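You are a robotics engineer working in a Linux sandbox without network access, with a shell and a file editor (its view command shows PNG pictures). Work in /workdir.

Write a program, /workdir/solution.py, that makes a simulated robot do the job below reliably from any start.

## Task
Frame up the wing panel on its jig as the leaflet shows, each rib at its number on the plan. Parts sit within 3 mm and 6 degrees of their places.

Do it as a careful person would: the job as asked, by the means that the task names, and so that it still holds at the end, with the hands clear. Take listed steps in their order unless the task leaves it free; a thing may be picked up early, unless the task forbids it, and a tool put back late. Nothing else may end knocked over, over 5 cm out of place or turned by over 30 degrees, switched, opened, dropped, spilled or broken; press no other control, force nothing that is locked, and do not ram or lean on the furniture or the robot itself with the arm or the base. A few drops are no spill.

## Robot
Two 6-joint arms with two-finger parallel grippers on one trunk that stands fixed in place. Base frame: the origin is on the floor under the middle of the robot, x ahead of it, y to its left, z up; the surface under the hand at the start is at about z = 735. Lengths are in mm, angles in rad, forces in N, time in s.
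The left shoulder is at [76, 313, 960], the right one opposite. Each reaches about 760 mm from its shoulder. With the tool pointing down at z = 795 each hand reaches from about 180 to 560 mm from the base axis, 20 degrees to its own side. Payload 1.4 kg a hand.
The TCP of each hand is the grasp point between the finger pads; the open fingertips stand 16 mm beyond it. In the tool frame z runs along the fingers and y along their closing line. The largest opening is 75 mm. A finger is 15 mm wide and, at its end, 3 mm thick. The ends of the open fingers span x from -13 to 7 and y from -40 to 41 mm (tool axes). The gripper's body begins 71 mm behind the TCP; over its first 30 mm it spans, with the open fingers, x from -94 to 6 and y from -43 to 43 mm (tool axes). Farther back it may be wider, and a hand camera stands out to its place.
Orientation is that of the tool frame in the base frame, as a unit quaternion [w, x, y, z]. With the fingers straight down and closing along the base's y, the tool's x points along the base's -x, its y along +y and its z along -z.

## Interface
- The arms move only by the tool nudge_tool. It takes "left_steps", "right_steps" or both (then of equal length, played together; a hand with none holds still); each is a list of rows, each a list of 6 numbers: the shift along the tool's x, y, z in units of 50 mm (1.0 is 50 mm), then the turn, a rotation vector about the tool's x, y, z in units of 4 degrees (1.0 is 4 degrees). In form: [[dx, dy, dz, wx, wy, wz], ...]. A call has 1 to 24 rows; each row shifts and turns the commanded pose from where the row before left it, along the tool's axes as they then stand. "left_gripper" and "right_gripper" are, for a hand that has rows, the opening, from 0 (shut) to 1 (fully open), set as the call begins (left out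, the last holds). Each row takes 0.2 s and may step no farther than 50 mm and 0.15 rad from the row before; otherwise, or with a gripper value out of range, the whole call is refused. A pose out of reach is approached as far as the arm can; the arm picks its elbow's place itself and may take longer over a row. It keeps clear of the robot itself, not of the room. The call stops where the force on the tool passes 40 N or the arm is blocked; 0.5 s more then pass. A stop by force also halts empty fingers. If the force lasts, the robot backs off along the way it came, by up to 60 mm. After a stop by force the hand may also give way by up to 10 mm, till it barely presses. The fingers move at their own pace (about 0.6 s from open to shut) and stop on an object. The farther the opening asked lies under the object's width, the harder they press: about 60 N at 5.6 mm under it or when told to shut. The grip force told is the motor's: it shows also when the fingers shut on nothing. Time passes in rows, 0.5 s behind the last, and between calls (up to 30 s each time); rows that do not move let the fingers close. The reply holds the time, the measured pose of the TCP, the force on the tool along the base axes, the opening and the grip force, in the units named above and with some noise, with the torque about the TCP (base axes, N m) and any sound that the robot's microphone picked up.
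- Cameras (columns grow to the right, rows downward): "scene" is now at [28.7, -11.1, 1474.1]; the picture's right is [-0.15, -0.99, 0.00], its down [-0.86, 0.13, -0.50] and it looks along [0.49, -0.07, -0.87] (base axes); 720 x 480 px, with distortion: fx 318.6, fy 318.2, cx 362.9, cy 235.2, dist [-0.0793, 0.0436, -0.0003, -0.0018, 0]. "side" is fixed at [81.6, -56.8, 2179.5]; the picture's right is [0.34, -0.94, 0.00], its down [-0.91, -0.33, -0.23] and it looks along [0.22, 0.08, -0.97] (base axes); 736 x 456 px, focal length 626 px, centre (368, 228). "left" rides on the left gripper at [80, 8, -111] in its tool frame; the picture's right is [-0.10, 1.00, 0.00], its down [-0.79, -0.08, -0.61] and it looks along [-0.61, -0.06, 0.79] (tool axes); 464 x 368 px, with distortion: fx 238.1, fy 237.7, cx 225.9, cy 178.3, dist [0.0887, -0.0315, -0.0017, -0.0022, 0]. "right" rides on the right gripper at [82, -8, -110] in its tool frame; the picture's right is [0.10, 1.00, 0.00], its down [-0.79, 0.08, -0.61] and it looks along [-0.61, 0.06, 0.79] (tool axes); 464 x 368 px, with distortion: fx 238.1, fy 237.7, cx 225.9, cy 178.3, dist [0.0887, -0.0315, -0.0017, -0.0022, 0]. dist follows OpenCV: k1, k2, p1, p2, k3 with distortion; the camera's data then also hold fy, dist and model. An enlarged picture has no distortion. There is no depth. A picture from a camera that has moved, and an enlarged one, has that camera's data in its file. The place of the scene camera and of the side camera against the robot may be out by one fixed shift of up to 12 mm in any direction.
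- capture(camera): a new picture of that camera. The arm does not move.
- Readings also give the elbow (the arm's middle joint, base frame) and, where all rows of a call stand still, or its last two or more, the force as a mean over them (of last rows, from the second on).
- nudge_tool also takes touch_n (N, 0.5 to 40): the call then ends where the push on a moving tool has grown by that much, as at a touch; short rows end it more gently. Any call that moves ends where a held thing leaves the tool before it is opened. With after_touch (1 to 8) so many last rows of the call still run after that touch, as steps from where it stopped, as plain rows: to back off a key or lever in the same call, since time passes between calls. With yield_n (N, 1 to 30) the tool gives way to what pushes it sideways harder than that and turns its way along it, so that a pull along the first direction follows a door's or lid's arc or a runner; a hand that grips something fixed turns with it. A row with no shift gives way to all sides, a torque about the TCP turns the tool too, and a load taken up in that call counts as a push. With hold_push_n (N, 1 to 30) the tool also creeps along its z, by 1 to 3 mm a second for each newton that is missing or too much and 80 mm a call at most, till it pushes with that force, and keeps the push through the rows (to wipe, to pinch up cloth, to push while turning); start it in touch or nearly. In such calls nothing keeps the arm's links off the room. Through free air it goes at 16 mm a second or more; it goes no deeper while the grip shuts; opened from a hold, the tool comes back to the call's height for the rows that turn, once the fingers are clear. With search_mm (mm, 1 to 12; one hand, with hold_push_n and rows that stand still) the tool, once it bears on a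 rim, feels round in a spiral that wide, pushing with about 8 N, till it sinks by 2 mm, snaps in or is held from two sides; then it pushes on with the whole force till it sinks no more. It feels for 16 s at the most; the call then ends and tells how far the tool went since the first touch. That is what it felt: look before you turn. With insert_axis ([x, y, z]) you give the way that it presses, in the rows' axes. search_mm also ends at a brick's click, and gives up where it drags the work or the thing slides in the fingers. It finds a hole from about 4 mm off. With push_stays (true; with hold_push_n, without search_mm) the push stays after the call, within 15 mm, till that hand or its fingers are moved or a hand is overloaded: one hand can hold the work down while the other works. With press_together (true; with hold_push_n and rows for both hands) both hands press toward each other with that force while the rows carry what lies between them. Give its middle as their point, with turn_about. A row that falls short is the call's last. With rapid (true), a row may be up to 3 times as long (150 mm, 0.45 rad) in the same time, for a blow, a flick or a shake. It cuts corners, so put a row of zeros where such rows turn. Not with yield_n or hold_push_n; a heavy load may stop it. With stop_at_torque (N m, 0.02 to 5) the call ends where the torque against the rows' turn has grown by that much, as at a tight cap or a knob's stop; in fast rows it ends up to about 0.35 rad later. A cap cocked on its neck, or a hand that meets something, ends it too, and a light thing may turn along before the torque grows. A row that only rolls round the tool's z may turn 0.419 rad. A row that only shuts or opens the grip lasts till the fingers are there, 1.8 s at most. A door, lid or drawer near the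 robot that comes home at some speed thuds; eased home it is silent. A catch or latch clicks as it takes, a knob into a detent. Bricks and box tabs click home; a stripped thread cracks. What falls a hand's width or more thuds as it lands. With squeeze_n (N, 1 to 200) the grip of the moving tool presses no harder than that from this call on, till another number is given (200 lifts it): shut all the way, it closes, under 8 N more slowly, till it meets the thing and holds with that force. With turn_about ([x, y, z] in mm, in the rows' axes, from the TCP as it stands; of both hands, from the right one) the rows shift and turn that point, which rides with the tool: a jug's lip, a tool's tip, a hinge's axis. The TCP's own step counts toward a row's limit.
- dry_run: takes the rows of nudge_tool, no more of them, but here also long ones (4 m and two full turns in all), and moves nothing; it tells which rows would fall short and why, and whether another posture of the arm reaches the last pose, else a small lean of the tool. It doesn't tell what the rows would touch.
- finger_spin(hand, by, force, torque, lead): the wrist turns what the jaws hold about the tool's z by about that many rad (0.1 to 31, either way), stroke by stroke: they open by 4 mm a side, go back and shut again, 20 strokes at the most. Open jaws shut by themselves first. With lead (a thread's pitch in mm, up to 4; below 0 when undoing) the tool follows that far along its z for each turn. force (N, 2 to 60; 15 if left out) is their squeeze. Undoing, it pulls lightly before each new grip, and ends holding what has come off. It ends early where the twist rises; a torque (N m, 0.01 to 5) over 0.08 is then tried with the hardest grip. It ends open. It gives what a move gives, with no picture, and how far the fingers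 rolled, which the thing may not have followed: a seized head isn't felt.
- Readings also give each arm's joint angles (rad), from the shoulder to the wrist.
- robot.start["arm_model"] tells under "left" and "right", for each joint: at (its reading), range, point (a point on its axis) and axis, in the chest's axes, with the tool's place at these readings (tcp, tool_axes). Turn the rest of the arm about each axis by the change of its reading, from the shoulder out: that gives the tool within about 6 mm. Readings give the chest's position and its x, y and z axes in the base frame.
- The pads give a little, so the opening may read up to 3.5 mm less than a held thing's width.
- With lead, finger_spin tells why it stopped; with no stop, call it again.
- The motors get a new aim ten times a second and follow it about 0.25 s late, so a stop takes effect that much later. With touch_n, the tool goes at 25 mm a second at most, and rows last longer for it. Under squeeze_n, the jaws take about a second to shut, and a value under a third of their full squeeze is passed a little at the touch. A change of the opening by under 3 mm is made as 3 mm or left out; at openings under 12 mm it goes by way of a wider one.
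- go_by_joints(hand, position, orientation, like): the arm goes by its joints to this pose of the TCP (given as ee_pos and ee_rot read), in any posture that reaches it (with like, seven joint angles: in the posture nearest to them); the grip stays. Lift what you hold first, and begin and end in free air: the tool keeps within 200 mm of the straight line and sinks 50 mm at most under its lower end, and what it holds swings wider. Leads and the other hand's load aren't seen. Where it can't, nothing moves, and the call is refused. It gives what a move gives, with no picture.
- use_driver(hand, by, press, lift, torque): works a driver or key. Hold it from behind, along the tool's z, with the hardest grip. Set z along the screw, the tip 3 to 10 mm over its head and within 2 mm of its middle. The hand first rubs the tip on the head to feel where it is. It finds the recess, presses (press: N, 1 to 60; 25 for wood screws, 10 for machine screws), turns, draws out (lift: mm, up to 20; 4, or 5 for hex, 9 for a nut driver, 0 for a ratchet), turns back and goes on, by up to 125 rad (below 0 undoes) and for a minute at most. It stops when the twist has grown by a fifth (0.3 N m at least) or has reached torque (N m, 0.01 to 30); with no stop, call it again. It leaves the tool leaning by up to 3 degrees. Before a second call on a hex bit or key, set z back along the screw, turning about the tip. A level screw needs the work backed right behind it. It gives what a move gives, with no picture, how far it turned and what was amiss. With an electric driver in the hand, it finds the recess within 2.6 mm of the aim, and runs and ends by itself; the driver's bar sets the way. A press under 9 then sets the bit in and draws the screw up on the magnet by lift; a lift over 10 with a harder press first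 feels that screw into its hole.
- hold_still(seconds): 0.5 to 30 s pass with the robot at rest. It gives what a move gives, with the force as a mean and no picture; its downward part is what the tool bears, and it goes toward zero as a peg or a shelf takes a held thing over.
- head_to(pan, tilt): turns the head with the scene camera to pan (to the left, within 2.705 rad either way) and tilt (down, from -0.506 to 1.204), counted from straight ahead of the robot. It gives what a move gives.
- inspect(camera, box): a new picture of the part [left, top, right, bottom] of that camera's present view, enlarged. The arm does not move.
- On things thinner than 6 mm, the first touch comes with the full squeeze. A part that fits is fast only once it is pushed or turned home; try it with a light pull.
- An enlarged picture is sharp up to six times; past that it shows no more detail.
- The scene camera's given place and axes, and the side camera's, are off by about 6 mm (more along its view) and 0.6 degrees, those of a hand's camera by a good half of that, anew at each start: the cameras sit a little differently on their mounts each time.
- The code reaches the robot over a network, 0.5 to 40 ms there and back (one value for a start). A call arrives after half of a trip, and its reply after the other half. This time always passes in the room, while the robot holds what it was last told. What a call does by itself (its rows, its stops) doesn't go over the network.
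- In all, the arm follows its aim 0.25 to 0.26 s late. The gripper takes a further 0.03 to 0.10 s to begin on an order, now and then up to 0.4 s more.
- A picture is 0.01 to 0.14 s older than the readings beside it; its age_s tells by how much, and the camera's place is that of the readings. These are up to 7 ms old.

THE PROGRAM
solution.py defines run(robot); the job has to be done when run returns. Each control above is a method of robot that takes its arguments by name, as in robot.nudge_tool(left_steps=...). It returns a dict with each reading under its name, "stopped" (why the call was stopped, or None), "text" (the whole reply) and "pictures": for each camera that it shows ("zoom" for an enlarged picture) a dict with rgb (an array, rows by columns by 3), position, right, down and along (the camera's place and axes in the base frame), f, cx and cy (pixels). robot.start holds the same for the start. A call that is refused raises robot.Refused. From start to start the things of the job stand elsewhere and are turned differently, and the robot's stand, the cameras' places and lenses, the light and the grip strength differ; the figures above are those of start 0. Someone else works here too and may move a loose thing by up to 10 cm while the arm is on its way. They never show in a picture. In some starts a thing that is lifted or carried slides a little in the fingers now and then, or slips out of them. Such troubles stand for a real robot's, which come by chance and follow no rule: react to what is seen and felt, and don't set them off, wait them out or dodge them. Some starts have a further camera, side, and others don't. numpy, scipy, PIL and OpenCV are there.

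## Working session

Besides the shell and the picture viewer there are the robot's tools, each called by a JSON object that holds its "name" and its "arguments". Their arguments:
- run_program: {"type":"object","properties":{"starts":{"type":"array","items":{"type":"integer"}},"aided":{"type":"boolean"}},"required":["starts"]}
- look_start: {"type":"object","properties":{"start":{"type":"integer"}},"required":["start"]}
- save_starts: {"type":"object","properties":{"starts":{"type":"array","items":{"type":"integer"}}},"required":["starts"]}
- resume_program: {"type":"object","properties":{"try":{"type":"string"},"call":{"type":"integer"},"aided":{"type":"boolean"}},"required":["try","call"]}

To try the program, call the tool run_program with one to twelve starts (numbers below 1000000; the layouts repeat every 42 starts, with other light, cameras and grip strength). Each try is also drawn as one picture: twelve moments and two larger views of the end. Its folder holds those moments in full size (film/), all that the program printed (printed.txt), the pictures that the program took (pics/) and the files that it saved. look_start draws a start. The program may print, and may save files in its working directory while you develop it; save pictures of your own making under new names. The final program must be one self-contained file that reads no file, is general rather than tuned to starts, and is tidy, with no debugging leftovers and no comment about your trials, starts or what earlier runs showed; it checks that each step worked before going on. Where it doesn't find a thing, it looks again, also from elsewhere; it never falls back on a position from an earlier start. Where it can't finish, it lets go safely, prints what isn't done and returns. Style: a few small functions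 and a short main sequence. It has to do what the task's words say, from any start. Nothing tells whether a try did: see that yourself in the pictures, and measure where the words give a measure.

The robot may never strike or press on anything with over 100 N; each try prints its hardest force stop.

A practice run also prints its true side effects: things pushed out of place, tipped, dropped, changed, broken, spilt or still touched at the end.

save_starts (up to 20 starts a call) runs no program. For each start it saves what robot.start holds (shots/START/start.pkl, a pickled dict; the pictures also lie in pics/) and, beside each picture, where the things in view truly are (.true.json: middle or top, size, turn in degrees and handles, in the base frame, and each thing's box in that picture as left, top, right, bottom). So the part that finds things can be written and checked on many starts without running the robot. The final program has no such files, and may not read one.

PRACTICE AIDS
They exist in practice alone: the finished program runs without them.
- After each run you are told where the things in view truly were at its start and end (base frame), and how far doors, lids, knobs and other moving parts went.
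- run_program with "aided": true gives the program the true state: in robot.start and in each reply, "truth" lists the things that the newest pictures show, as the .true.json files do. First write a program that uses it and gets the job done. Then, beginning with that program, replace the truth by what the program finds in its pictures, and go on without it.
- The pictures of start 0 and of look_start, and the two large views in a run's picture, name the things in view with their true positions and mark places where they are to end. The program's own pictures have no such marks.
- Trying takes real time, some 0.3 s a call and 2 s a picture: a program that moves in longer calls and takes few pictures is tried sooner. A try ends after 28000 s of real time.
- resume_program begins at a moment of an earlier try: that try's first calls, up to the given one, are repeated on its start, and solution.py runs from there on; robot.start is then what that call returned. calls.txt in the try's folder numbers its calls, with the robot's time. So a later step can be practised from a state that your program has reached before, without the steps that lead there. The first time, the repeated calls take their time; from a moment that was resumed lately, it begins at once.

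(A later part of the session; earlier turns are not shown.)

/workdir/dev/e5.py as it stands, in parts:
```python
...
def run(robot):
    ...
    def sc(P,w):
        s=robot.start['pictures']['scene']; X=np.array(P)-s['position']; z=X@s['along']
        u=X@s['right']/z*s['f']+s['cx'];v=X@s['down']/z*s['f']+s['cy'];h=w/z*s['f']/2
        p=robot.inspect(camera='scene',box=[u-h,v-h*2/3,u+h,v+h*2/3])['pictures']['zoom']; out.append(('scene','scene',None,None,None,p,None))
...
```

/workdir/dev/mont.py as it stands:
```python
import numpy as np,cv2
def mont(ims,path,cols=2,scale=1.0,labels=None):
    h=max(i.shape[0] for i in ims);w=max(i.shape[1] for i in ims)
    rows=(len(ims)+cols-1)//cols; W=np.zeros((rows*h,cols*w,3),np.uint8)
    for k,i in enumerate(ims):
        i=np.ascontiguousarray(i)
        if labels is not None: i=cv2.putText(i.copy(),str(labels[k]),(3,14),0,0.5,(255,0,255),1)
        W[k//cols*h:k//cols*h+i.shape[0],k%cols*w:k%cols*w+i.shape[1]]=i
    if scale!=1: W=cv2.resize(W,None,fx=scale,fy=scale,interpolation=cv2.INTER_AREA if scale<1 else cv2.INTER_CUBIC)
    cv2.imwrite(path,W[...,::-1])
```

View /workdir/pics/m.png

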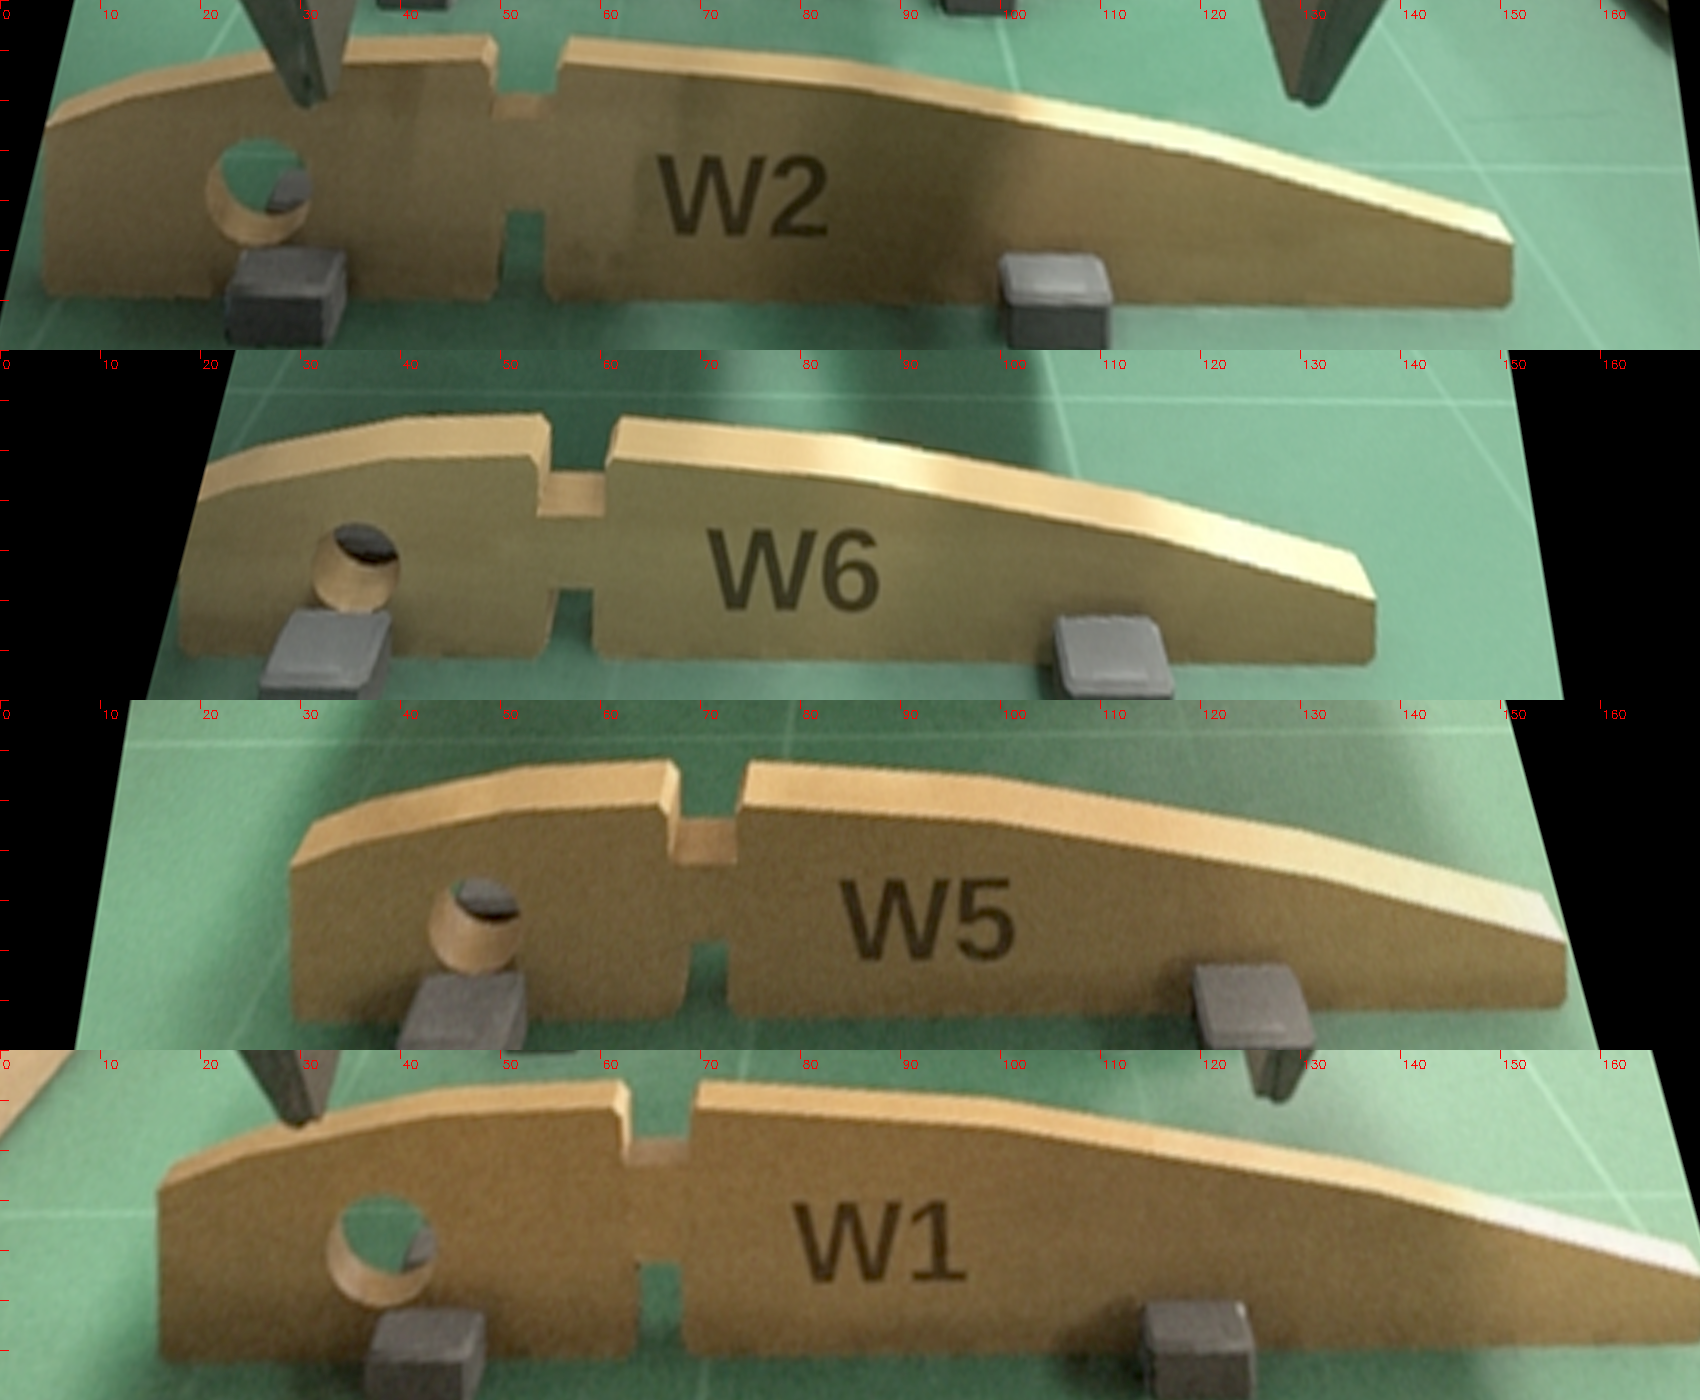

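```bash
mkdir -p /workdir/src; cd /workdir/src; cat > a_geo.py <<'E'
import cv2
import numpy as np
from numpy.linalg import inv, norm
from scipy.ndimage import gaussian_filter1d
from scipy.optimize import least_squares
from scipy.spatial.transform import Rotation

# ---------------------------------------------------------------- geometry (mm, rad)

DEG = np.pi / 180
X, Y, Z = np.eye(3)


def frame(shift=(0, 0, 0), turn=(0, 0, 0)):
    """A pose from a position and a rotation vector."""
    pose = np.eye(4)
    pose[:3, :3] = cv2.Rodrigues(np.array(turn, float))[0]
    pose[:3, 3] = shift
    return pose


def twist(pose):
    """Position and rotation vector of a pose."""
    return np.r_[pose[:3, 3], Rotation.from_matrix(pose[:3, :3]).as_rotvec()]


def from_axes(position, axes):
    pose = frame(position)
    u, _, v = np.linalg.svd(np.transpose(axes))
    pose[:3, :3] = u @ v
    return pose


def carry(pose, points):
    return np.asarray(points, float) @ pose[:3, :3].T + pose[:3, 3]


def gap(a, b):
    """Shift and turn that lead from pose a to pose b, along the outer axes."""
    return np.r_[b[:3, 3] - a[:3, 3], Rotation.from_matrix(b[:3, :3] @ a[:3, :3].T).as_rotvec()]


def unit(v):
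    return v / (norm(v, axis=-1, keepdims=True) + 1e-12)


E
cat > b_shapes.py <<'E'
from a_geo import *
# ---------------------------------------------------------------- shapes of the kit

# How a surface looks: its log brightness, log red/blue and log green/red.
MAT, PAPER, WOOD = (-0.6, 0, 0.5), (0, 0, 0), (0, 0.6, 0)
ORANGE, STEEL, HAND = (-0.4, 1.0, -0.3), (-0.7, 0, 0), (np.nan,) * 3


class Shape:
    """Flat faces, with points along their edges and along any printed lines."""

    def __init__(self):
        self.faces, self.normals = [], np.zeros((0, 3))
        self.looks, self.patch = np.zeros((0, 3)), np.zeros(0, int)
        self.edges, self.lines, self.corners = np.zeros((0, 8)), np.zeros((0, 6)), np.zeros((0, 3))

    @staticmethod
    def along(a, b):
        count = int(np.ceil(1.3 * norm(b - a) ** 0.7))
        steps = (np.arange(count)[:, None] + 1) / (count + 1)
        return np.c_[a + steps * (b - a), np.tile(unit(b - a), (count, 1))]

    def line(self, a, b):
        self.lines = np.r_[self.lines, self.along(np.r_[a, 0.], np.r_[b, 0.])]

    def loft(self, rings, look, smooth=False):
        """Adds the solid whose cross-sections are these rings of points."""
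        rings = np.array(rings, float)
        points, first = rings.reshape(-1, 3), len(self.faces)
        index = np.arange(len(points)).reshape(rings.shape[:2])
        loops = [index[0, ::-1], index[-1]]
        loops += [np.array([a[i - 1], a[i], b[i], b[i - 1]])
                  for a, b in zip(index, index[1:]) for i in range(len(a))]
        areas = np.array([np.cross(points[f], points[np.roll(f, -1)]).sum(0) for f in loops])
        normals = unit(areas) * np.sign(sum(a @ points[f[0]] for a, f in zip(areas, loops)))
        owner = {(a, b): first + k for k, f in enumerate(loops) for a, b in zip(f, np.roll(f, -1))}
        for (a, b), face in owner.items():
            if a < b:
                row = self.along(points[a], points[b])
                self.edges = np.r_[self.edges, np.c_[row, np.tile([face, owner[b, a]], (len(row), 1))]]
        self.faces += [points[f] for f in loops]
        self.normals = np.r_[self.normals, normals]
        self.looks = np.r_[self.looks, np.tile(look, (len(loops), 1))]
        self.patch = np.r_[self.patch, first + np.arange(len(loops)) * (not smooth)]
        self.corners = np.r_[self.corners, points]
        return self

    def plate(self, outline, axis, low, high, look):
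        """Adds an outline drawn out along one axis."""
        return self.loft([np.insert(np.array(outline, float), axis, w, 1) for w in (low, high)], look)

    def post(self, x, y, profile, look):
        turn = np.arange(12) * np.pi / 6
        return self.loft([np.c_[x + r * np.cos(turn), y + r * np.sin(turn), z + 0 * turn]
                          for r, z in profile], look, smooth=True)


def box(a0, a1, b0, b1, bevel=0.0):
    if not bevel:
        return [(a0, b0), (a1, b0), (a1, b1), (a0, b1)]
    return [(a0 + bevel, b0), (a1 - bevel, b0), (a1, b0 + bevel), (a1, b1 - bevel),
            (a1 - bevel, b1), (a0 + bevel, b1), (a0, b1 - bevel), (a0, b0 + bevel)]


def slot(at, width, mouth, floor, bevel):
    """Outline of a slot with a bevelled mouth, toward growing first coordinate."""
    lip = mouth + bevel * np.sign(floor - mouth)
    a, b = at - width / 2, at + width / 2
    return [(a - bevel, mouth), (a, lip), (a, floor), (b, floor), (b, lip), (b + bevel, mouth)]


# The jig's frame: origin in the middle of the plan, x to the trailing edge, y to the root.
G = dict(pin_h=10.5, pin_s=6.0, pin_r=2.0, pin_t=0.65, pin_x=18., pin_y=4.4, fence0=198.5, fence1=212.5, fence_h=16., fence_x=100., fence_b=1.5,
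         bx=107., by=235., bb=1.5, px=103., py=231., key_x=6., key_y=3., key_h=3., key_b=1.,
         s0x=37.2, s0y=-188.7, s1x=-71.5, s1y=-188.7, t0x=-0.3, t1x=-42.5, t0y=-192.2, t1y=-192.2, leg=2.4, teg=2.5, fence_x0=-100.,
         nose0=-49.2, nose8=-31.4, tail0=102.8, tail8=64.6, h0=25., h8=17., f1=.05, f2=.17, f4=.55, f5=.79, g0=.7, g1=.83, g2=.97, g4=.9, g5=.62, ht=6.5,
         nw=6.6, nd=6., nb=1., sw=4.8, sd0=9.5, sd8=5.5, sb=1., cb=1.,
         wl=188., ww=4.8, wb=1., kw=7., kd=3., kb=1.,
         le_l=192., le_h0=17., le_h1=17., le_b=2., le_w=4.5, le_c=0.5, te_l=192., te_w=11., te_h=7., te_t=2., sp_l=186., sp_b=0.6)
SPAR_X = -34.5


def station(k):
    return 190 - 45.0 * k


def taper(y, root, tip):
    """What is root at the first rib and tip at the last one, at this y."""
    return root + (tip - root) * (station(0) - y) / 360


def leading(y):
    return taper(y, -84.58, -66.81)


def trailing(y):
    return taper(y, 69.28, 31.28)


def jig_shape():
    g = G
    jig = Shape().loft([np.insert(box(-g['bx'] + b, g['bx'] - b, -g['by'] + b, g['by'] - b), 2, z, 1)
                        for b, z in ((0, -12), (0, -g['bb']), (g['bb'], -0.05))], WOOD)
    jig.plate(box(-g['px'], g['px'], -g['py'], g['py']), 2, -0.05, 0, PAPER)
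    jig.plate(box(g['fence0'], g['fence1'], 0, g['fence_h'], g['fence_b']), 0, g['fence_x0'], g['fence_x'], ORANGE)
    jig.plate(box(77.5 - g['key_y'], 77.5 + g['key_y'], 0, g['key_h'], g['key_b']), 0, SPAR_X - g['key_x'], SPAR_X + g['key_x'], ORANGE)
    pins = [(g['pin_x'], station(k) + side * g['pin_y']) for k in range(9) for side in (-1, 1)]
    pins += [(g['s0x'], g['s0y']), (g['s1x'], g['s1y']), (g['t0x'], g['t0y']), (g['t1x'], g['t1y'])]
    for y in (167.5, -147.5):
        pins += [(x, y) for x in (SPAR_X - 4.4, SPAR_X + 4.4, leading(y) + g['leg'], leading(y) - 9 - g['leg'],
                                  trailing(y) - g['teg'], trailing(y) + 22 + g['teg'])]
    for x, y in pins:
        jig.post(x, y, ((g['pin_r'], 0), (g['pin_r'], g['pin_s']), (g['pin_t'], g['pin_h'])), STEEL)
    for y in map(station, range(9)):
        for side in (-2.49, 2.49):
            jig.line((leading(y), y + side), (trailing(y), y + side))
    for x in (lambda y: SPAR_X - 2.92, lambda y: SPAR_X + 2.92, leading, lambda y: leading(y) - 9.06,
              trailing, lambda y: trailing(y) + 21.97):
        jig.line((x(190), 190), (x(-175), -175))
    return jig


def rib_shape(k):
    """Origin at the foot of its slot, x to the tail."""
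    g = G
    nose, tail, height, depth = (taper(station(k), g[n + '0'], g[n + '8']) for n in ('nose', 'tail', 'h', 'sd'))
    top = [(nose + f * (tail - nose), h * height) for f, h in ((0, g['g0']), (g['f1'], g['g1']), (g['f2'], g['g2']), (g['f4'], g['g4']), (g['f5'], g['g5']))]
    top[3:3] = slot(0, g['nw'], height, height - g['nd'], g['nb'])
    c = g['cb']
    foot = [(nose, c), (nose + c, 0)] + slot(0, g['sw'], 0, depth, g['sb']) + [(tail - c, 0), (tail, c)]
    return Shape().plate(top + [(tail, g['ht'])] + foot[::-1], 1, -2, 2, WOOD)


def web_shape():
    """Origin at the middle of its foot, x to the tip."""
    g = G
    height = lambda x: taper(10 - x, g['h0'], g['h8']) - g['nd']
    L = g['wl']
    top = [(-L, height(-L))]
    for x in 10 - station(np.arange(9)):
        top += slot(x, g['ww'], height(x), height(x) / 2 - .3, g['wb'])
    foot = [(-L, 0)] + slot(10 - 77.5, g['kw'], 0, g['kd'], g['kb']) + [(L, 0)]
    return Shape().plate(top + [(L, height(L))] + foot[::-1], 1, -2, 2, WOOD)


def finger_shape(width):
    """Generous outlines of the fingers and the gripper's body, in the tool's frame."""
    hand = Shape().plate(box(-96, 10, -46, 46), 2, -190, -69, HAND)
    for side in (-1, 1):
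        hand.loft([np.insert(box(back, 9.0, side * (width / 2 - 0.5), side * (width / 2 + thick)), 2, z, 1)
                   for back, thick, z in ((-14, 5, 18), (-22, 14, -20), (-50, 30, -70))], HAND)
    return hand


E
cat > c_vision.py <<'E'
from b_shapes import *
# ---------------------------------------------------------------- fitting shapes to pictures

LINE = 3
RANDOM = np.random.default_rng(0)


def camera_pose(picture):
    return from_axes(picture["position"], [picture[k] for k in ("right", "down", "along")])


class View:
    """An undistorted picture and the pose of its camera."""

    def __init__(self, picture, pose):
        self.rgb, self.pose = picture["rgb"].astype(np.float32), pose
        self.f, self.centre = picture["f"], np.array([picture["cx"], picture["cy"]]) - 0.5
        self.size = np.array(self.rgb.shape[1::-1])

    def project(self, points):
        p = carry(inv(self.pose), points)
        return p[..., :2] / np.maximum(p[..., 2:], 1) * self.f + self.centre

    def inside(self, uv, margin):
        return ((uv > margin) & (uv < self.size - 1 - margin)).all(-1)

    def motion(self, points, pivot):
        """How the points move in the picture with each shift and turn about the pivot."""
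        axes = pivot[:3, :3].T
        moves = np.concatenate([np.broadcast_to(axes, (len(points), 3, 3)),
                                np.cross(axes, (points - pivot[:3, 3])[:, None])], 1)
        return (self.project(points[:, None] + 1e-4 * moves) - self.project(points)[:, None]) * 1e4


def tones(rgb):
    r, g, b = np.moveaxis(np.log(np.maximum(rgb, 0) + 10), -1, 0)
    return np.stack([(r + g) / 2, r - b, g - r], -1)


def clip_near(face):
    kept = []
    for a, b in zip(np.roll(face, 1, 0), face):
        if (a[2] > 15) != (b[2] > 15):
            kept.append(a + (b - a) * (15 - a[2]) / (b[2] - a[2]))
        if b[2] > 15:
            kept.append(b)
    return np.array(kept)


def render(view, things):
    """The number of the face seen at each pixel, counted through all things; -1 where there is none."""
    seen, nearness = np.full(view.size[::-1], -1), np.zeros(view.size[::-1], np.float32)
    u, v = (((np.arange(n) - c) / view.f).astype(np.float32) for n, c in zip(view.size, view.centre))
    first = 0
    for shape, pose in things:
        local = inv(view.pose) @ pose
        normals = shape.normals @ local[:3, :3].T
        reach = (normals * carry(local, [f[0] for f in shape.faces])).sum(1)
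        for k in np.flatnonzero(reach < -1e-3):
            face = carry(local, shape.faces[k])
            face = face if face[:, 2].min() > 15 else clip_near(face)
            if len(face) < 3:
                continue
            uv = face[:, :2] / face[:, 2:] * view.f + view.centre
            (u0, v0), (u1, v1) = np.maximum(uv.min(0), 0).astype(int), np.minimum(uv.max(0) + 2, view.size).astype(int)
            if u0 < u1 and v0 < v1:
                mask = cv2.fillPoly(np.zeros((v1 - v0, u1 - u0), np.uint8),
                                    [np.round((uv - (u0, v0)) * 16).astype(np.int32)], 1, shift=4)
                a, b, c = (normals[k] / reach[k]).astype(np.float32)
                near = a * u[u0:u1] + (b * v[v0:v1, None] + c)
                front = (mask > 0) & (near > nearness[v0:v1, u0:u1])
                nearness[v0:v1, u0:u1][front], seen[v0:v1, u0:u1][front] = near[front], first + k
        first += len(shape.faces)
    return seen


def features(view, things, others):
    """Visible edge and line points of the things, as rows of: point, picture normal, tone, weight."""
    seen = render(view, things + others)
    starts = np.cumsum([0] + [len(shape.faces) for shape, _ in things + others])
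    patch = np.concatenate([s.patch + k for (s, _), k in zip(things + others, starts)] + [[-1]])
    normals = np.concatenate([s.normals @ pose[:3, :3].T for s, pose in things + others] + [[Z]])
    looks = np.concatenate([s.looks for s, _ in things + others] + [[MAT]])
    looks[:, 0] += 0.9 * (np.maximum(normals[:, 2], 0) - 1)
    rows = [np.zeros((0, 7))]
    for (shape, pose), first in zip(things, starts):
        for marks in (shape.edges, shape.lines):
            points = carry(pose, marks[:, :3])
            uv = view.project(points)
            across = unit(view.project(points + 0.1 * marks[:, 3:6] @ pose[:3, :3].T) - uv)[:, ::-1] * (1, -1)
            keep = view.inside(uv, 6) & ((points - view.pose[:3, 3]) @ view.pose[:3, 2] > 20)
            marks, points, uv, across = marks[keep], points[keep], uv[keep], across[keep]
            at = np.round(uv[:, None] + across[:, None] * np.array([-3.5, -1.6, 1.6, 3.5])[:, None]).astype(int)
            beside = seen[at[..., 1], at[..., 0]]
            if marks.shape[1] == 6:
                tone, weight = np.full(len(uv), LINE), 2.0 * (looks[beside] == PAPER).all((1, 2))
            else:
                own = marks[:, 6:].astype(int) + first
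                facing = (normals[own] * (view.pose[:3, 3] - points)[:, None]).sum(2) > 0
                shown = (patch[beside[:, 1:3], None] == patch[own][:, None]).any(1) & facing
                bare = (beside >= first) & (beside < first + len(shape.faces))
                outline = (facing.sum(1) == 1) & (shown.any(1) | (bare[:, 1] != bare[:, 2]))
                crease = shown.all(1) & (patch[own[:, 0]] != patch[own[:, 1]])
                step = np.nan_to_num(looks[beside[:, 2]] - looks[beside[:, 1]]) * (0.4, 1, 0.9)
                tone = np.abs(step).argmax(1)
                step = step[np.arange(len(tone)), tone]
                clean = (np.abs(looks[beside[:, ::2]] - looks[beside[:, 1::2]]) < 0.25).all((1, 2))
                weight = (outline | crease) * (np.abs(step) > 0.15) * np.where(clean, 1, 0.2)
                across = across * np.sign(step)[:, None]
            rows.append(np.c_[points, across, tone, weight][weight > 0])
    return np.concatenate(rows)


def candidates(view, rows, reach):
    """For each feature the offsets along its normal where the picture has such an edge, and their weights."""
    uv, across, tone = view.project(rows[:, :3]), rows[:, 3:5], rows[:, 5].astype(int)
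    steps = np.arange(-reach - 4, reach + 4.1, 0.5)
    profile = 0
    for slide in (-2.25, -0.75, 0.75, 2.25):
        at = (uv + slide * across[:, ::-1] * (1, -1))[:, None] + steps[:, None] * across[:, None]
        profile += cv2.remap(view.rgb, at.astype(np.float32), None, cv2.INTER_CUBIC, None, cv2.BORDER_REPLICATE) / 4
    toned = tones(gaussian_filter1d(profile, 1.2, 1))
    rise = (toned[:, 10:-2] - toned[:, 2:-10])[np.arange(len(uv)), :, tone % LINE]
    sharp = norm(gaussian_filter1d(profile, 1.6, 1, order=1), axis=2)[:, 6:-6]
    left, middle, right = toned[:, :-12, 0], toned[:, 6:-6, 0], toned[:, 12:, 0]
    line = (tone == LINE)[:, None]
    peak = np.where(line, (left + right) / 2 - middle, sharp)
    strength = np.where(line, (np.minimum(left, right) - middle - 0.008) / 0.05, np.minimum(rise / 0.15, sharp / 2.5) - 0.2)
    a, b, c = peak[:, :-2], peak[:, 1:-1], peak[:, 2:]
    top = (b > a) & (b >= c)
    offset = steps[7:-7] + 0.25 * (a - c) / np.where(top, a - 2 * b + c, 1e9)
    weight = np.clip(strength[:, 1:-1], 0, 1) * top
    weight *= np.sqrt(np.abs(b) / (np.abs(b * (weight > 0)).max(1, keepdims=True) + 1e-9))
    best = np.argsort(-weight, 1)[:, :3]
    return np.take_along_axis(offset, best, 1), np.take_along_axis(weight, best, 1)


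def edge_maps(view, kinds):
    """Half-size maps of how much each place looks like a feature of a kind (tone and one of 16 directions)."""
    toned = tones(cv2.GaussianBlur(view.rgb, (0, 0), 0.9))
    slopes = [cv2.resize(cv2.Sobel(toned, -1, *d), None, fx=0.5, fy=0.5, interpolation=cv2.INTER_AREA) for d in ((1, 0), (0, 1))]
    light, maps = np.ascontiguousarray(toned[..., 0]), []
    for tone, turn in (divmod(kind, 16) for kind in kinds):
        c, s = np.cos(turn * np.pi / 8), np.sin(turn * np.pi / 8)
        if tone == LINE:
            sides = [np.roll(light, (round(k * s), round(k * c)), (0, 1)) for k in (-3, 3)]
            strength = cv2.resize(np.maximum(np.minimum(*sides) - light, 0), slopes[0].shape[1::-1], interpolation=cv2.INTER_AREA) / 0.04
        else:
            du, dv = slopes[0][..., tone], slopes[1][..., tone]
            strength = (c * du + s * dv - 1.2 * np.abs(s * du - c * dv)) / (0.6, 0.35, 0.3)[tone]
        maps.append(np.clip(strength - 0.2, 0, 1).astype(np.float32))
    return maps


def search(views, found, pivot, spread):
    """The likeliest shift and turn about the pivot, in units of the spread, from coarse to fine."""
    flow = np.concatenate([v.motion(r[:, :3], pivot) for v, r in zip(views, found)]) * spread[:, None]
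    rows = np.concatenate(found)
    slope = np.einsum("nkj,nj->nk", flow, rows[:, 3:5])
    lever = ((slope @ inv(slope.T @ slope / len(rows) + 4 * np.eye(6))) * slope).sum(1) * np.sqrt(rows[:, 6]) + 1e-9
    chosen = np.searchsorted(np.cumsum(lever), (np.arange(300) + 0.5) / 300 * lever.sum())
    flow, rows = flow[chosen], rows[chosen]
    source = np.repeat(np.arange(len(views)), [len(r) for r in found])[chosen]
    kind = rows[:, 5].astype(int) * 16 + np.round(np.arctan2(rows[:, 4], rows[:, 3]) * 8 / np.pi).astype(int) % 16
    pairs, layer = np.unique(np.c_[source, kind], axis=0, return_inverse=True)
    maps = sum((edge_maps(v, pairs[pairs[:, 0] == k, 1]) for k, v in enumerate(views)), [])
    uv = np.concatenate([v.project(r[:, :3]) for v, r in zip(views, found)])[chosen]
    metric = np.einsum("nkj,nlj->kl", flow, flow) / len(flow)
    height, width = np.max([m.shape for m in maps], 0) + 2
    blur, best, scatter = max(np.sqrt(np.trace(metric)) / 5, 1.5), np.zeros((1, 6)), np.eye(6) * 1.3
    while blur > 1.2:
        stack = np.zeros((len(maps), height, width), np.float32)
        for k, m in enumerate(maps):
            soft = cv2.GaussianBlur(m, (0, 0), blur / 2)
            soft = (soft - 0.6 * cv2.blur(soft, (int(3 * blur) | 1,) * 2)) * blur
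            stack[k, 1:m.shape[0] + 1, 1:m.shape[1] + 1] = np.minimum(soft, 1)
        for count in (4000, 1500):
            trial = np.r_[best, best[RANDOM.integers(len(best), size=count)] + RANDOM.normal(size=(count, 6)) @ scatter.T]
            at = [np.clip((uv[:, j] + trial @ flow[..., j].T) / 2 + 1.25, 0, n - 1).astype(int) for j, n in enumerate((width, height))]
            score = stack[layer.ravel(), at[1], at[0]].mean(1) - 0.002 * (trial ** 2).sum(1)
            best = trial[np.argsort(-score)[:25]]
            scatter = np.linalg.cholesky(inv(2 * np.eye(6) + metric / (0.6 * blur) ** 2))
        blur /= 1.8
    return best[0]


class Fit:
    """Moves things about a pivot, within a spread along its axes, till their edges lie on the pictures'.

    move: the change of their poses. support: the share of their edges that was found.
    doubt: what is left of the spread.
    """

    def __init__(self, views, things, others, pivot, spread, wide=True):
        spread = np.array(spread, float) * (1, 1, 1, DEG, DEG, DEG)
        self.move, self.support, self.doubt, self.count = np.eye(4), 0.0, spread, 0
        state = np.zeros(6)
        for reach in (None,) * wide + (6, 3):
            here = pivot @ frame(*(state * spread).reshape(2, 3))
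            found = [features(v, [(s, self.move @ p) for s, p in things], others) for v in views]
            used = [(v, r) for v, r in zip(views, found) if len(r) > 3]
            if sum(len(r) for _, r in used) < 15:
                self.support = 0.0
                return
            if reach:
                state = self.refine(used, here, spread, state, reach)
            else:
                state = search(*zip(*used), here, spread)
            self.move = pivot @ frame(*(state * spread).reshape(2, 3)) @ inv(pivot)

    def refine(self, used, pivot, spread, start, reach):
        rows = np.concatenate([r for _, r in used])
        slope = np.concatenate([np.einsum("nkj,nj->nk", v.motion(r[:, :3], pivot), r[:, 3:5]) for v, r in used]) * spread
        offset, strength = (np.concatenate(c) for c in zip(*(candidates(v, r, reach) for v, r in used)))
        step = np.zeros(6)
        for width in np.geomspace(reach / 2, reach / 4, 8):
            belief = strength * np.exp(-0.5 * ((offset - (slope @ step)[:, None]) / width) ** 2)
            belief /= belief.sum(1, keepdims=True) + 0.1
            weight = belief * rows[:, 6:]
            knowledge = slope.T @ (slope * weight.sum(1, keepdims=True)) + np.eye(6)
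            step = np.linalg.solve(knowledge, slope.T @ (weight * offset).sum(1) - start)
        total = slope.T @ (slope * rows[:, 6:]) + np.eye(6)
        lever = ((slope @ inv(total)) * slope).sum(1) * rows[:, 6]
        self.support = lever @ belief.sum(1) / lever.sum()
        self.doubt, self.count = np.sqrt(np.diag(inv(knowledge))) * spread, int(belief.sum())
        self.used, self.belief, self.resid = used, belief.sum(1), (belief * (offset - (slope @ step)[:, None])).sum(1) / (belief.sum(1) + 1e-9)  #DEV
        return start + step


E
cat > ../dev/dbg.py <<'E'
import sys; sys.path.insert(0,'/workdir/src')
from c_vision import *
from mont import mont
np.set_printoptions(precision=2,suppress=True,linewidth=200)
def draw(fit,s=1,gamma=1):
    out=[];k=0
    for v,r in getattr(fit,'used',[]):
        im=cv2.resize((255*(v.rgb/255)**gamma).astype(np.uint8),None,fx=s,fy=s,interpolation=cv2.INTER_CUBIC)
        for p,b,w in zip(v.project(r[:,:3]),fit.belief[k:k+len(r)],r[:,6]):
            cv2.circle(im,tuple(np.round(((p+.5)*s-.5)*16).astype(int)),12,((0,160,0) if w>.5 else (0,200,255)) if b>.5 else (255,0,0),-1,cv2.LINE_AA,4)
        k+=len(r); out.append(im)
    return out
def wire(v,things,s=1,col=(255,0,0)):
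    im=cv2.resize(v.rgb.astype(np.uint8),None,fx=s,fy=s,interpolation=cv2.INTER_CUBIC)
    r=features(v,things,[])
    for p in v.project(r[:,:3]): cv2.circle(im,tuple(np.round(((p+.5)*s-.5)*16).astype(int)),12,col,-1,cv2.LINE_AA,4)
    return im
E
cd ../dev; cat > t1.py <<'E'
from dbg import *
import pickle,time
jig=jig_shape(); print(len(jig.edges),len(jig.lines))
VV=pickle.load(open('vv2.pkl','rb')); ims=[]; lab=[]
for C,am,V in VV:
  for i,o in enumerate(V):
    pic=o.x[5]; v=View(pic,o.T0.copy()); t=time.time()
    sc=o.x[1] not in('left','right')
    oth=[] if sc else [(finger_shape(75),frame(-np.array(C))@o.x[2])]
    f=Fit([v],[(jig,np.eye(4))],oth,v.pose,[7,7,7,.8,.8,.8] if sc else [10,10,10,3,3,3])
    if oth: oth=[(oth[0][0],inv(f.move)@oth[0][1])]
    v.pose=inv(f.move)@v.pose
    f=Fit([v],[(jig,np.eye(4))],oth,v.pose,[3,3,3,1,1,1]); 
    if i%4==0: ims+=[cv2.resize(x,(464,374)) for x in draw(f)]; lab.append(i)
    v.pose=inv(f.move)@v.pose
    print(i,o.x[1],'%.1fs'%(time.time()-t),f.count,'%.2f'%f.support,gap(o.T,v.pose)*[1,1,1,57,57,57],'%.2f'%o.r[1])
mont(ims[::2][:12],'../pics/m.png',4,1,lab[::2])
E
python t1.py
```

```text
7898 1186
0 scene 2.2s 1687 0.79 [-1.167  6.388  0.446 -0.086 -0.076 -0.041] 0.13
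1 scene 1.8s 871 0.73 [7.657 0.857 5.835 0.224 0.637 0.155] 0.18
2 scene 2.0s 829 0.77 [-18.838  51.     -4.405  -1.594  -1.347  -0.903] 0.25
3 scene 1.4s 1616 0.82 [ 6.154 -1.792  4.298  0.138  0.508 -0.006] 0.11
4 left 1.4s 578 0.74 [ 2.332 -0.069 -2.31  -0.245  0.713  0.072] 0.07
5 left 1.4s 622 0.80 [ 1.903  0.761 -1.743 -0.391  0.457 -0.084] 0.11
6 left 1.5s 660 0.80 [ 1.685  0.055 -0.593 -0.089  0.39  -0.058] 0.11
7 left 1.4s 576 0.77 [ 0.695 -0.759  1.121  0.149  0.337  0.17 ] 0.11
8 left 1.0s 487 0.79 [ 4.317 -1.761  1.403  0.477  1.25   0.154] 0.11
9 left 1.8s 681 0.82 [ 2.016 -0.595  1.143  0.065  0.495  0.137] 0.15
10 left 1.2s 569 0.79 [ 1.178 -0.365  1.259  0.077  0.453  0.13 ] 0.12
11 left 1.3s 512 0.79 [ 4.736 -1.129  1.345  0.33   1.493  0.129] 0.08
12 left 1.5s 641 0.79 [ 1.807  0.112 -0.315 -0.062  0.487 -0.045] 0.11
13 left 1.3s 529 0.78 [ 1.697 -0.388  1.022  0.027  0.502  0.098] 0.19
14 left 1.0s 433 0.78 [ 2.181 -0.808  0.658  0.195  0.616  0.175] 0.10
15 left 1.4s 544 0.75 [ 1.457 -1.293 -1.291  0.504  0.344  0.118] 0.14
16 left 1.3s 511 0.75 [ 1.237  0.02   1.221 -0.029  0.467  0.107] 0.13
17 left 1.3s 542 0.78 [ 1.659 -0.95   0.685  0.207  0.441  0.122] 0.11
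18 left 1.5s 619 0.75 [ 1.14  -0.88   0.622  0.143  0.312  0.185] 0.09
19 left 1.3s 519 0.75 [ 1.013 -0.814  1.224  0.149  0.471  0.226] 0.11
20 left 1.5s 659 0.77 [ 1.01  -0.844  0.704  0.163  0.299  0.135] 0.10
21 left 1.4s 637 0.71 [ 1.053 -0.105 -2.594 -0.306  0.411  0.103] 0.08
22 right 1.1s 479 0.78 [ 1.142 -0.103  0.425  0.006  0.305  0.048] 0.14
23 right 1.5s 565 0.80 [ 1.025  1.953 -1.077 -0.458  0.154 -0.15 ] 0.08
24 right 1.8s 566 0.73 [ 2.573 -0.274  0.243  0.099  0.633  0.001] 0.10
25 right 1.3s 487 0.79 [ 2.252  0.456 -0.291 -0.061  0.519  0.074] 0.17
26 right 1.6s 585 0.80 [ 1.227 -0.382  0.321  0.029  0.261  0.063] 0.16
27 right 1.6s 551 0.79 [ 0.542 -0.092  0.232  0.032  0.156  0.039] 0.12
28 right 1.5s 743 0.71 [ 0.704  0.329  0.729 -0.285  0.166  0.01 ] 0.16
29 right 1.4s 590 0.79 [ 2.967 -0.454 -2.838  0.389  0.813  0.039] 0.15
30 right 1.3s 698 0.82 [ 1.748  0.127  0.95  -0.018  0.443 -0.027] 0.12
31 right 1.3s 577 0.79 [ 0.786  0.99  -1.981 -0.414  0.276  0.098] 0.12
32 right 1.4s 568 0.83 [ 5.347  2.012  2.788 -0.66   1.578 -0.035] 0.12
33 right 1.7s 394 0.73 [ 2.27   0.374 -0.766 -0.041  0.548  0.084] 0.15
34 right 1.6s 687 0.83 [-0.559 -0.073 -0.065  0.038 -0.195  0.029] 0.08
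35 right 1.3s 461 0.81 [ 2.187  1.077 -0.036 -0.246  0.52  -0.114] 0.09
36 right 1.5s 682 0.79 [ 1.971  1.458  1.225 -0.353  0.514 -0.105] 0.11
37 right 1.5s 435 0.78 [ 2.19   0.61   0.33  -0.136  0.638 -0.127] 0.11
38 right 1.1s 519 0.80 [ 3.846  1.148  1.926 -0.362  1.043 -0.019] 0.04
39 right 1.7s 376 0.78 [ 2.738 -0.567  0.529  0.171  0.817 -0.01 ] 0.10
0 scene 1.8s 1570 0.78 [31.521 55.891  2.403 -5.084  0.367 -1.55 ] 0.75
1 scene 1.9s 816 0.69 [ 17.511 -17.389  -4.026   0.917  -0.519   0.08 ] 0.24
2 scene 1.4s 812 0.75 [14.411  2.961  9.552 -0.42   1.165 -0.301] 0.21
3 scene 1.7s 1466 0.77 [92.871 38.444 45.011 -0.211  8.971 -0.777] 0.97
4 left 1.2s 670 0.75 [ 1.265  0.107 -2.556 -0.292  0.414  0.043] 0.11
5 left 1.5s 707 0.76 [ 0.624  0.077 -0.62  -0.073  0.101 -0.028] 0.14
6 left 1.3s 613 0.71 [ 1.142 -0.855  1.624  0.148  0.55   0.214] 0.11
7 left 1.4s 706 0.80 [ 2.356 -1.217  1.768  0.167  0.679  0.238] 0.15
8 left 1.6s 559 0.77 [ 1.105 -0.698  1.508  0.163  0.507  0.17 ] 0.12
9 left 1.3s 579 0.72 [ 1.676 -0.276  1.222  0.022  0.509  0.059] 0.18
10 left 1.5s 569 0.80 [ 1.684 -1.859 -0.999  0.573  0.357  0.185] 0.24
11 left 1.2s 499 0.75 [ 1.162  0.007  1.218 -0.014  0.469  0.096] 0.11
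12 left 1.4s 578 0.78 [ 1.385 -0.848  1.139  0.092  0.468  0.229] 0.10
13 left 1.5s 510 0.68 [ 1.437 -0.888  1.791  0.16   0.706  0.232] 0.11
14 left 1.1s 458 0.78 [ 1.15  -0.791 -1.702  0.334  0.31  -0.012] 0.13
15 left 1.5s 728 0.76 [ 0.034  0.049  0.053  0.011 -0.085 -0.01 ] 0.14
16 left 1.4s 736 0.82 [ 1.774  0.101  1.078  0.003  0.451 -0.035] 0.12
17 left 1.2s 582 0.72 [ 1.158 -0.783  0.397  0.126  0.301  0.15 ] 0.12
18 left 1.9s 697 0.75 [ 1.448  0.133  0.754 -0.04   0.34   0.   ] 0.14
19 left 1.0s 149 0.53 [ 6.665 -0.739  4.497  0.162  2.068  0.058] 0.09
20 left 1.4s 505 0.76 [ 1.315 -2.196 -2.048  0.769  0.173  0.258] 0.20
21 left 1.8s 863 0.71 [ 0.222  0.245 -0.114 -0.022 -0.029 -0.023] 0.16
22 right 0.9s 486 0.83 [ 2.3    0.476  1.708 -0.167  0.621 -0.03 ] 0.04
23 right 1.8s 982 0.74 [ 2.243  0.231 -0.034 -0.12   0.469  0.103] 0.12
24 right 1.2s 529 0.79 [ 0.346  0.769 -0.009 -0.196  0.033 -0.158] 0.11
25 right 1.2s 716 0.80 [ 3.361 -0.108 -0.455  0.023  0.832  0.023] 0.11
26 right 2.0s 627 0.80 [ 2.56  -1.868 -3.634  0.791  0.651  0.066] 0.14
27 right 1.4s 573 0.77 [ 1.931  0.906 -1.183 -0.324  0.46   0.021] 0.08
28 right 1.7s 661 0.83 [ 2.223  0.526 -1.043 -0.219  0.501 -0.097] 0.10
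29 right 1.4s 527 0.82 [ 0.384  1.128  0.667 -0.312  0.126 -0.145] 0.09
30 right 1.3s 416 0.81 [ 1.984  1.102 -1.375 -0.375  0.485 -0.169] 0.11
31 right 1.6s 858 0.83 [ 1.017  0.514  0.638 -0.089  0.245 -0.048] 0.08
32 right 1.3s 527 0.82 [ 6.2    1.105  2.824 -0.367  1.709 -0.001] 0.03
33 right 1.7s 745 0.84 [-0.236  0.543 -0.308 -0.118 -0.161 -0.075] 0.09
34 right 1.4s 661 0.73 [ 2.323  0.175 -0.126 -0.13   0.596  0.123] 0.11
35 right 1.2s 613 0.83 [ 1.713  1.529 -1.264 -0.45   0.306 -0.174] 0.08
36 right 1.5s 684 0.82 [ 1.081  0.841  1.316 -0.246  0.352 -0.088] 0.09
37 right 1.3s 614 0.81 [ 0.131  1.033  0.321 -0.23   0.001 -0.156] 0.08
38 right 1.1s 719 0.82 [ 0.348  0.536  1.35  -0.191  0.271 -0.121] 0.09
39 right 1.4s 562 0.79 [ 0.884 -0.434  0.326  0.072  0.194  0.086] 0.11
```

```bash
cd /workdir/dev; cat > ba.py <<'E'
from dbg import *
import b_shapes
from scipy.spatial import cKDTree
G=b_shapes.G
counts=[]; mode=['free',0]
def along(a,b):
    c=int(np.ceil(1.3*norm(b-a)**.7))
    if mode[0]=='rec': counts.append(c)
    if mode[0]=='play': c=counts[mode[1]]; mode[1]+=1
    s=(np.arange(c)[:,None]+1)/(c+1)
    return np.c_[a+s*(b-a),np.tile(unit(b-a),(c,1))]
Shape.along=staticmethod(along)
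def marks(s): return np.r_[s.edges[:,:3],s.lines[:,:3]]
def derivs(make,names):
    counts.clear(); mode[:]=['rec',0]; s=make(); P=marks(s); D=[]
    for n in names:
        G[n]+=1e-3; mode[:]=['play',0]; D.append((marks(make())-P)/1e-3); G[n]-=1e-3
    mode[:]=['free',0]
    return s,P,np.stack(D,1)
def adjust(obs,names,sig,iters=3,bias=True,show=True):
    """obs: list of dict(make,views,pose,others,spread); each has own pose"""
    g0=np.array([G[n] for n in names]); sig=np.array([sig.get(n,sig['*']) for n in names])
    for it in range(iters):
        cache={}; H=np.diag(np.r_[1/sig**2,[1e-2]*3]); b=np.r_[(g0-[G[n] for n in names])/sig**2,0,0,0]; ss=[]
        for o in obs:
            if o['key'] not in cache: s,P,D=derivs(o['make'],names); cache[o['key']]=(s,P,D,cKDTree(P))
            s,P,D,tree=cache[o['key']]
            piv=o['pose']@o.get('pivot',np.eye(4))
            f=Fit(o['views'],[(s,o['pose'])],o.get('others',[]),piv,o['spread'],wide=it==0 and o.get('wide',False)); o['fit']=f
            if not f.count: continue
            old=o['pose']; o['pose']=f.move@o['pose']; A=[];B=[]
            for v,r in f.used:
                ix=tree.query(carry(inv(o['pose']),r[:,:3]))[1]
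                dP=D[ix]@o['pose'][:3,:3].T
                a=np.einsum('nkj,nj->nk',(v.project(r[:,None,:3]+1e-4*dP)-v.project(r[:,:3])[:,None])*1e4,r[:,3:5])
                A.append(np.c_[a,bias*(r[:,5:6]==np.arange(3))]); B.append(np.einsum('nkj,nj->nk',v.motion(r[:,:3],piv),r[:,3:5]))
            A=np.concatenate(A);B=np.concatenate(B); w=f.belief*np.concatenate([r[:,6] for v,r in f.used])
            sp=np.array(o['spread'])*[1,1,1,DEG,DEG,DEG]
            Hb=inv(B.T@(B*w[:,None])+np.diag(1/sp**2)); AB=A.T@(B*w[:,None])
            H+=A.T@(A*w[:,None])-AB@Hb@AB.T; b+=A.T@(w*f.resid)-AB@Hb@(B.T@(w*f.resid)); ss.append((np.sqrt(np.average(f.resid**2,weights=w)),f.support))
        d=np.linalg.solve(H,b); sd=np.sqrt(np.diag(inv(H)))
        for n,x in zip(names,d): G[n]+=x
        print('rms,support',np.mean(ss,0),'bias',d[-3:])
    print(', '.join('%s=%.2f(%.2f)'%(n,G[n],s) for n,s in zip(names,sd)))
E
cat > t2.py <<'E'
from ba import *
import pickle
VV=pickle.load(open('vv2.pkl','rb')); obs=[]
for C,am,V in VV:
  for i,o in enumerate(V):
    if o.x[1] in('left','right') and i%2==0:
        v=View(o.x[5],o.T.copy()); obs.append(dict(key=0,make=jig_shape,views=[v],pose=np.eye(4),others=[(finger_shape(75),o.T@inv(o.T0)@frame(-np.array(C))@o.x[2])],spread=[5,5,5,2,2,2]))
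for i,x in enumerate(pickle.load(open('../runs/012_start0/out.pkl','rb'))):
    if i in(9,11): obs.append(dict(key=0,make=jig_shape,views=[View(x[3],x[2])],pose=np.eye(4),spread=[2,2,2,.5,.5,.5],wide=True))
names='pin_h pin_s pin_r pin_t pin_x pin_y fence0 fence1 fence_h fence_x fence_x0 fence_b bx by bb px py key_x key_y key_h key_b s0x s0y s1x s1y t0x t1x t0y t1y leg teg'.split()
adjust(obs,names,{'*':2},4)
mont([draw(o['fit'],2)[0] for o in [obs[i] for i in (0,5,10,16,-2,-1)]],'../pics/m.png',3,.7)
E
python t2.py
```

```text
rms,support [0.541 0.773] bias [-0.265 -0.275  0.131]
rms,support [0.479 0.815] bias [-0.279 -0.421  0.52 ]
rms,support [0.495 0.814] bias [-0.298 -0.525  0.753]
rms,support [0.517 0.81 ] bias [-0.321 -0.642  0.88 ]
pin_h=9.93(0.07), pin_s=5.67(0.07), pin_r=2.11(0.01), pin_t=0.95(0.03), pin_x=17.48(0.02), pin_y=4.27(0.01), fence0=198.95(0.09), fence1=211.28(0.30), fence_h=11.42(0.21), fence_x=97.22(0.18), fence_x0=-101.07(0.12), fence_b=0.83(0.14), bx=106.42(0.06), by=235.03(0.10), bb=2.01(0.10), px=104.37(0.05), py=230.51(0.07), key_x=5.32(0.09), key_y=2.62(0.11), key_h=1.91(0.29), key_b=1.33(0.27), s0x=36.44(0.06), s0y=-188.60(0.06), s1x=-71.55(0.06), s1y=-188.62(0.06), t0x=-0.51(0.05), t1x=-42.40(0.06), t0y=-192.04(0.06), t1y=-192.10(0.06), leg=2.37(0.02), teg=2.38(0.03)
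```

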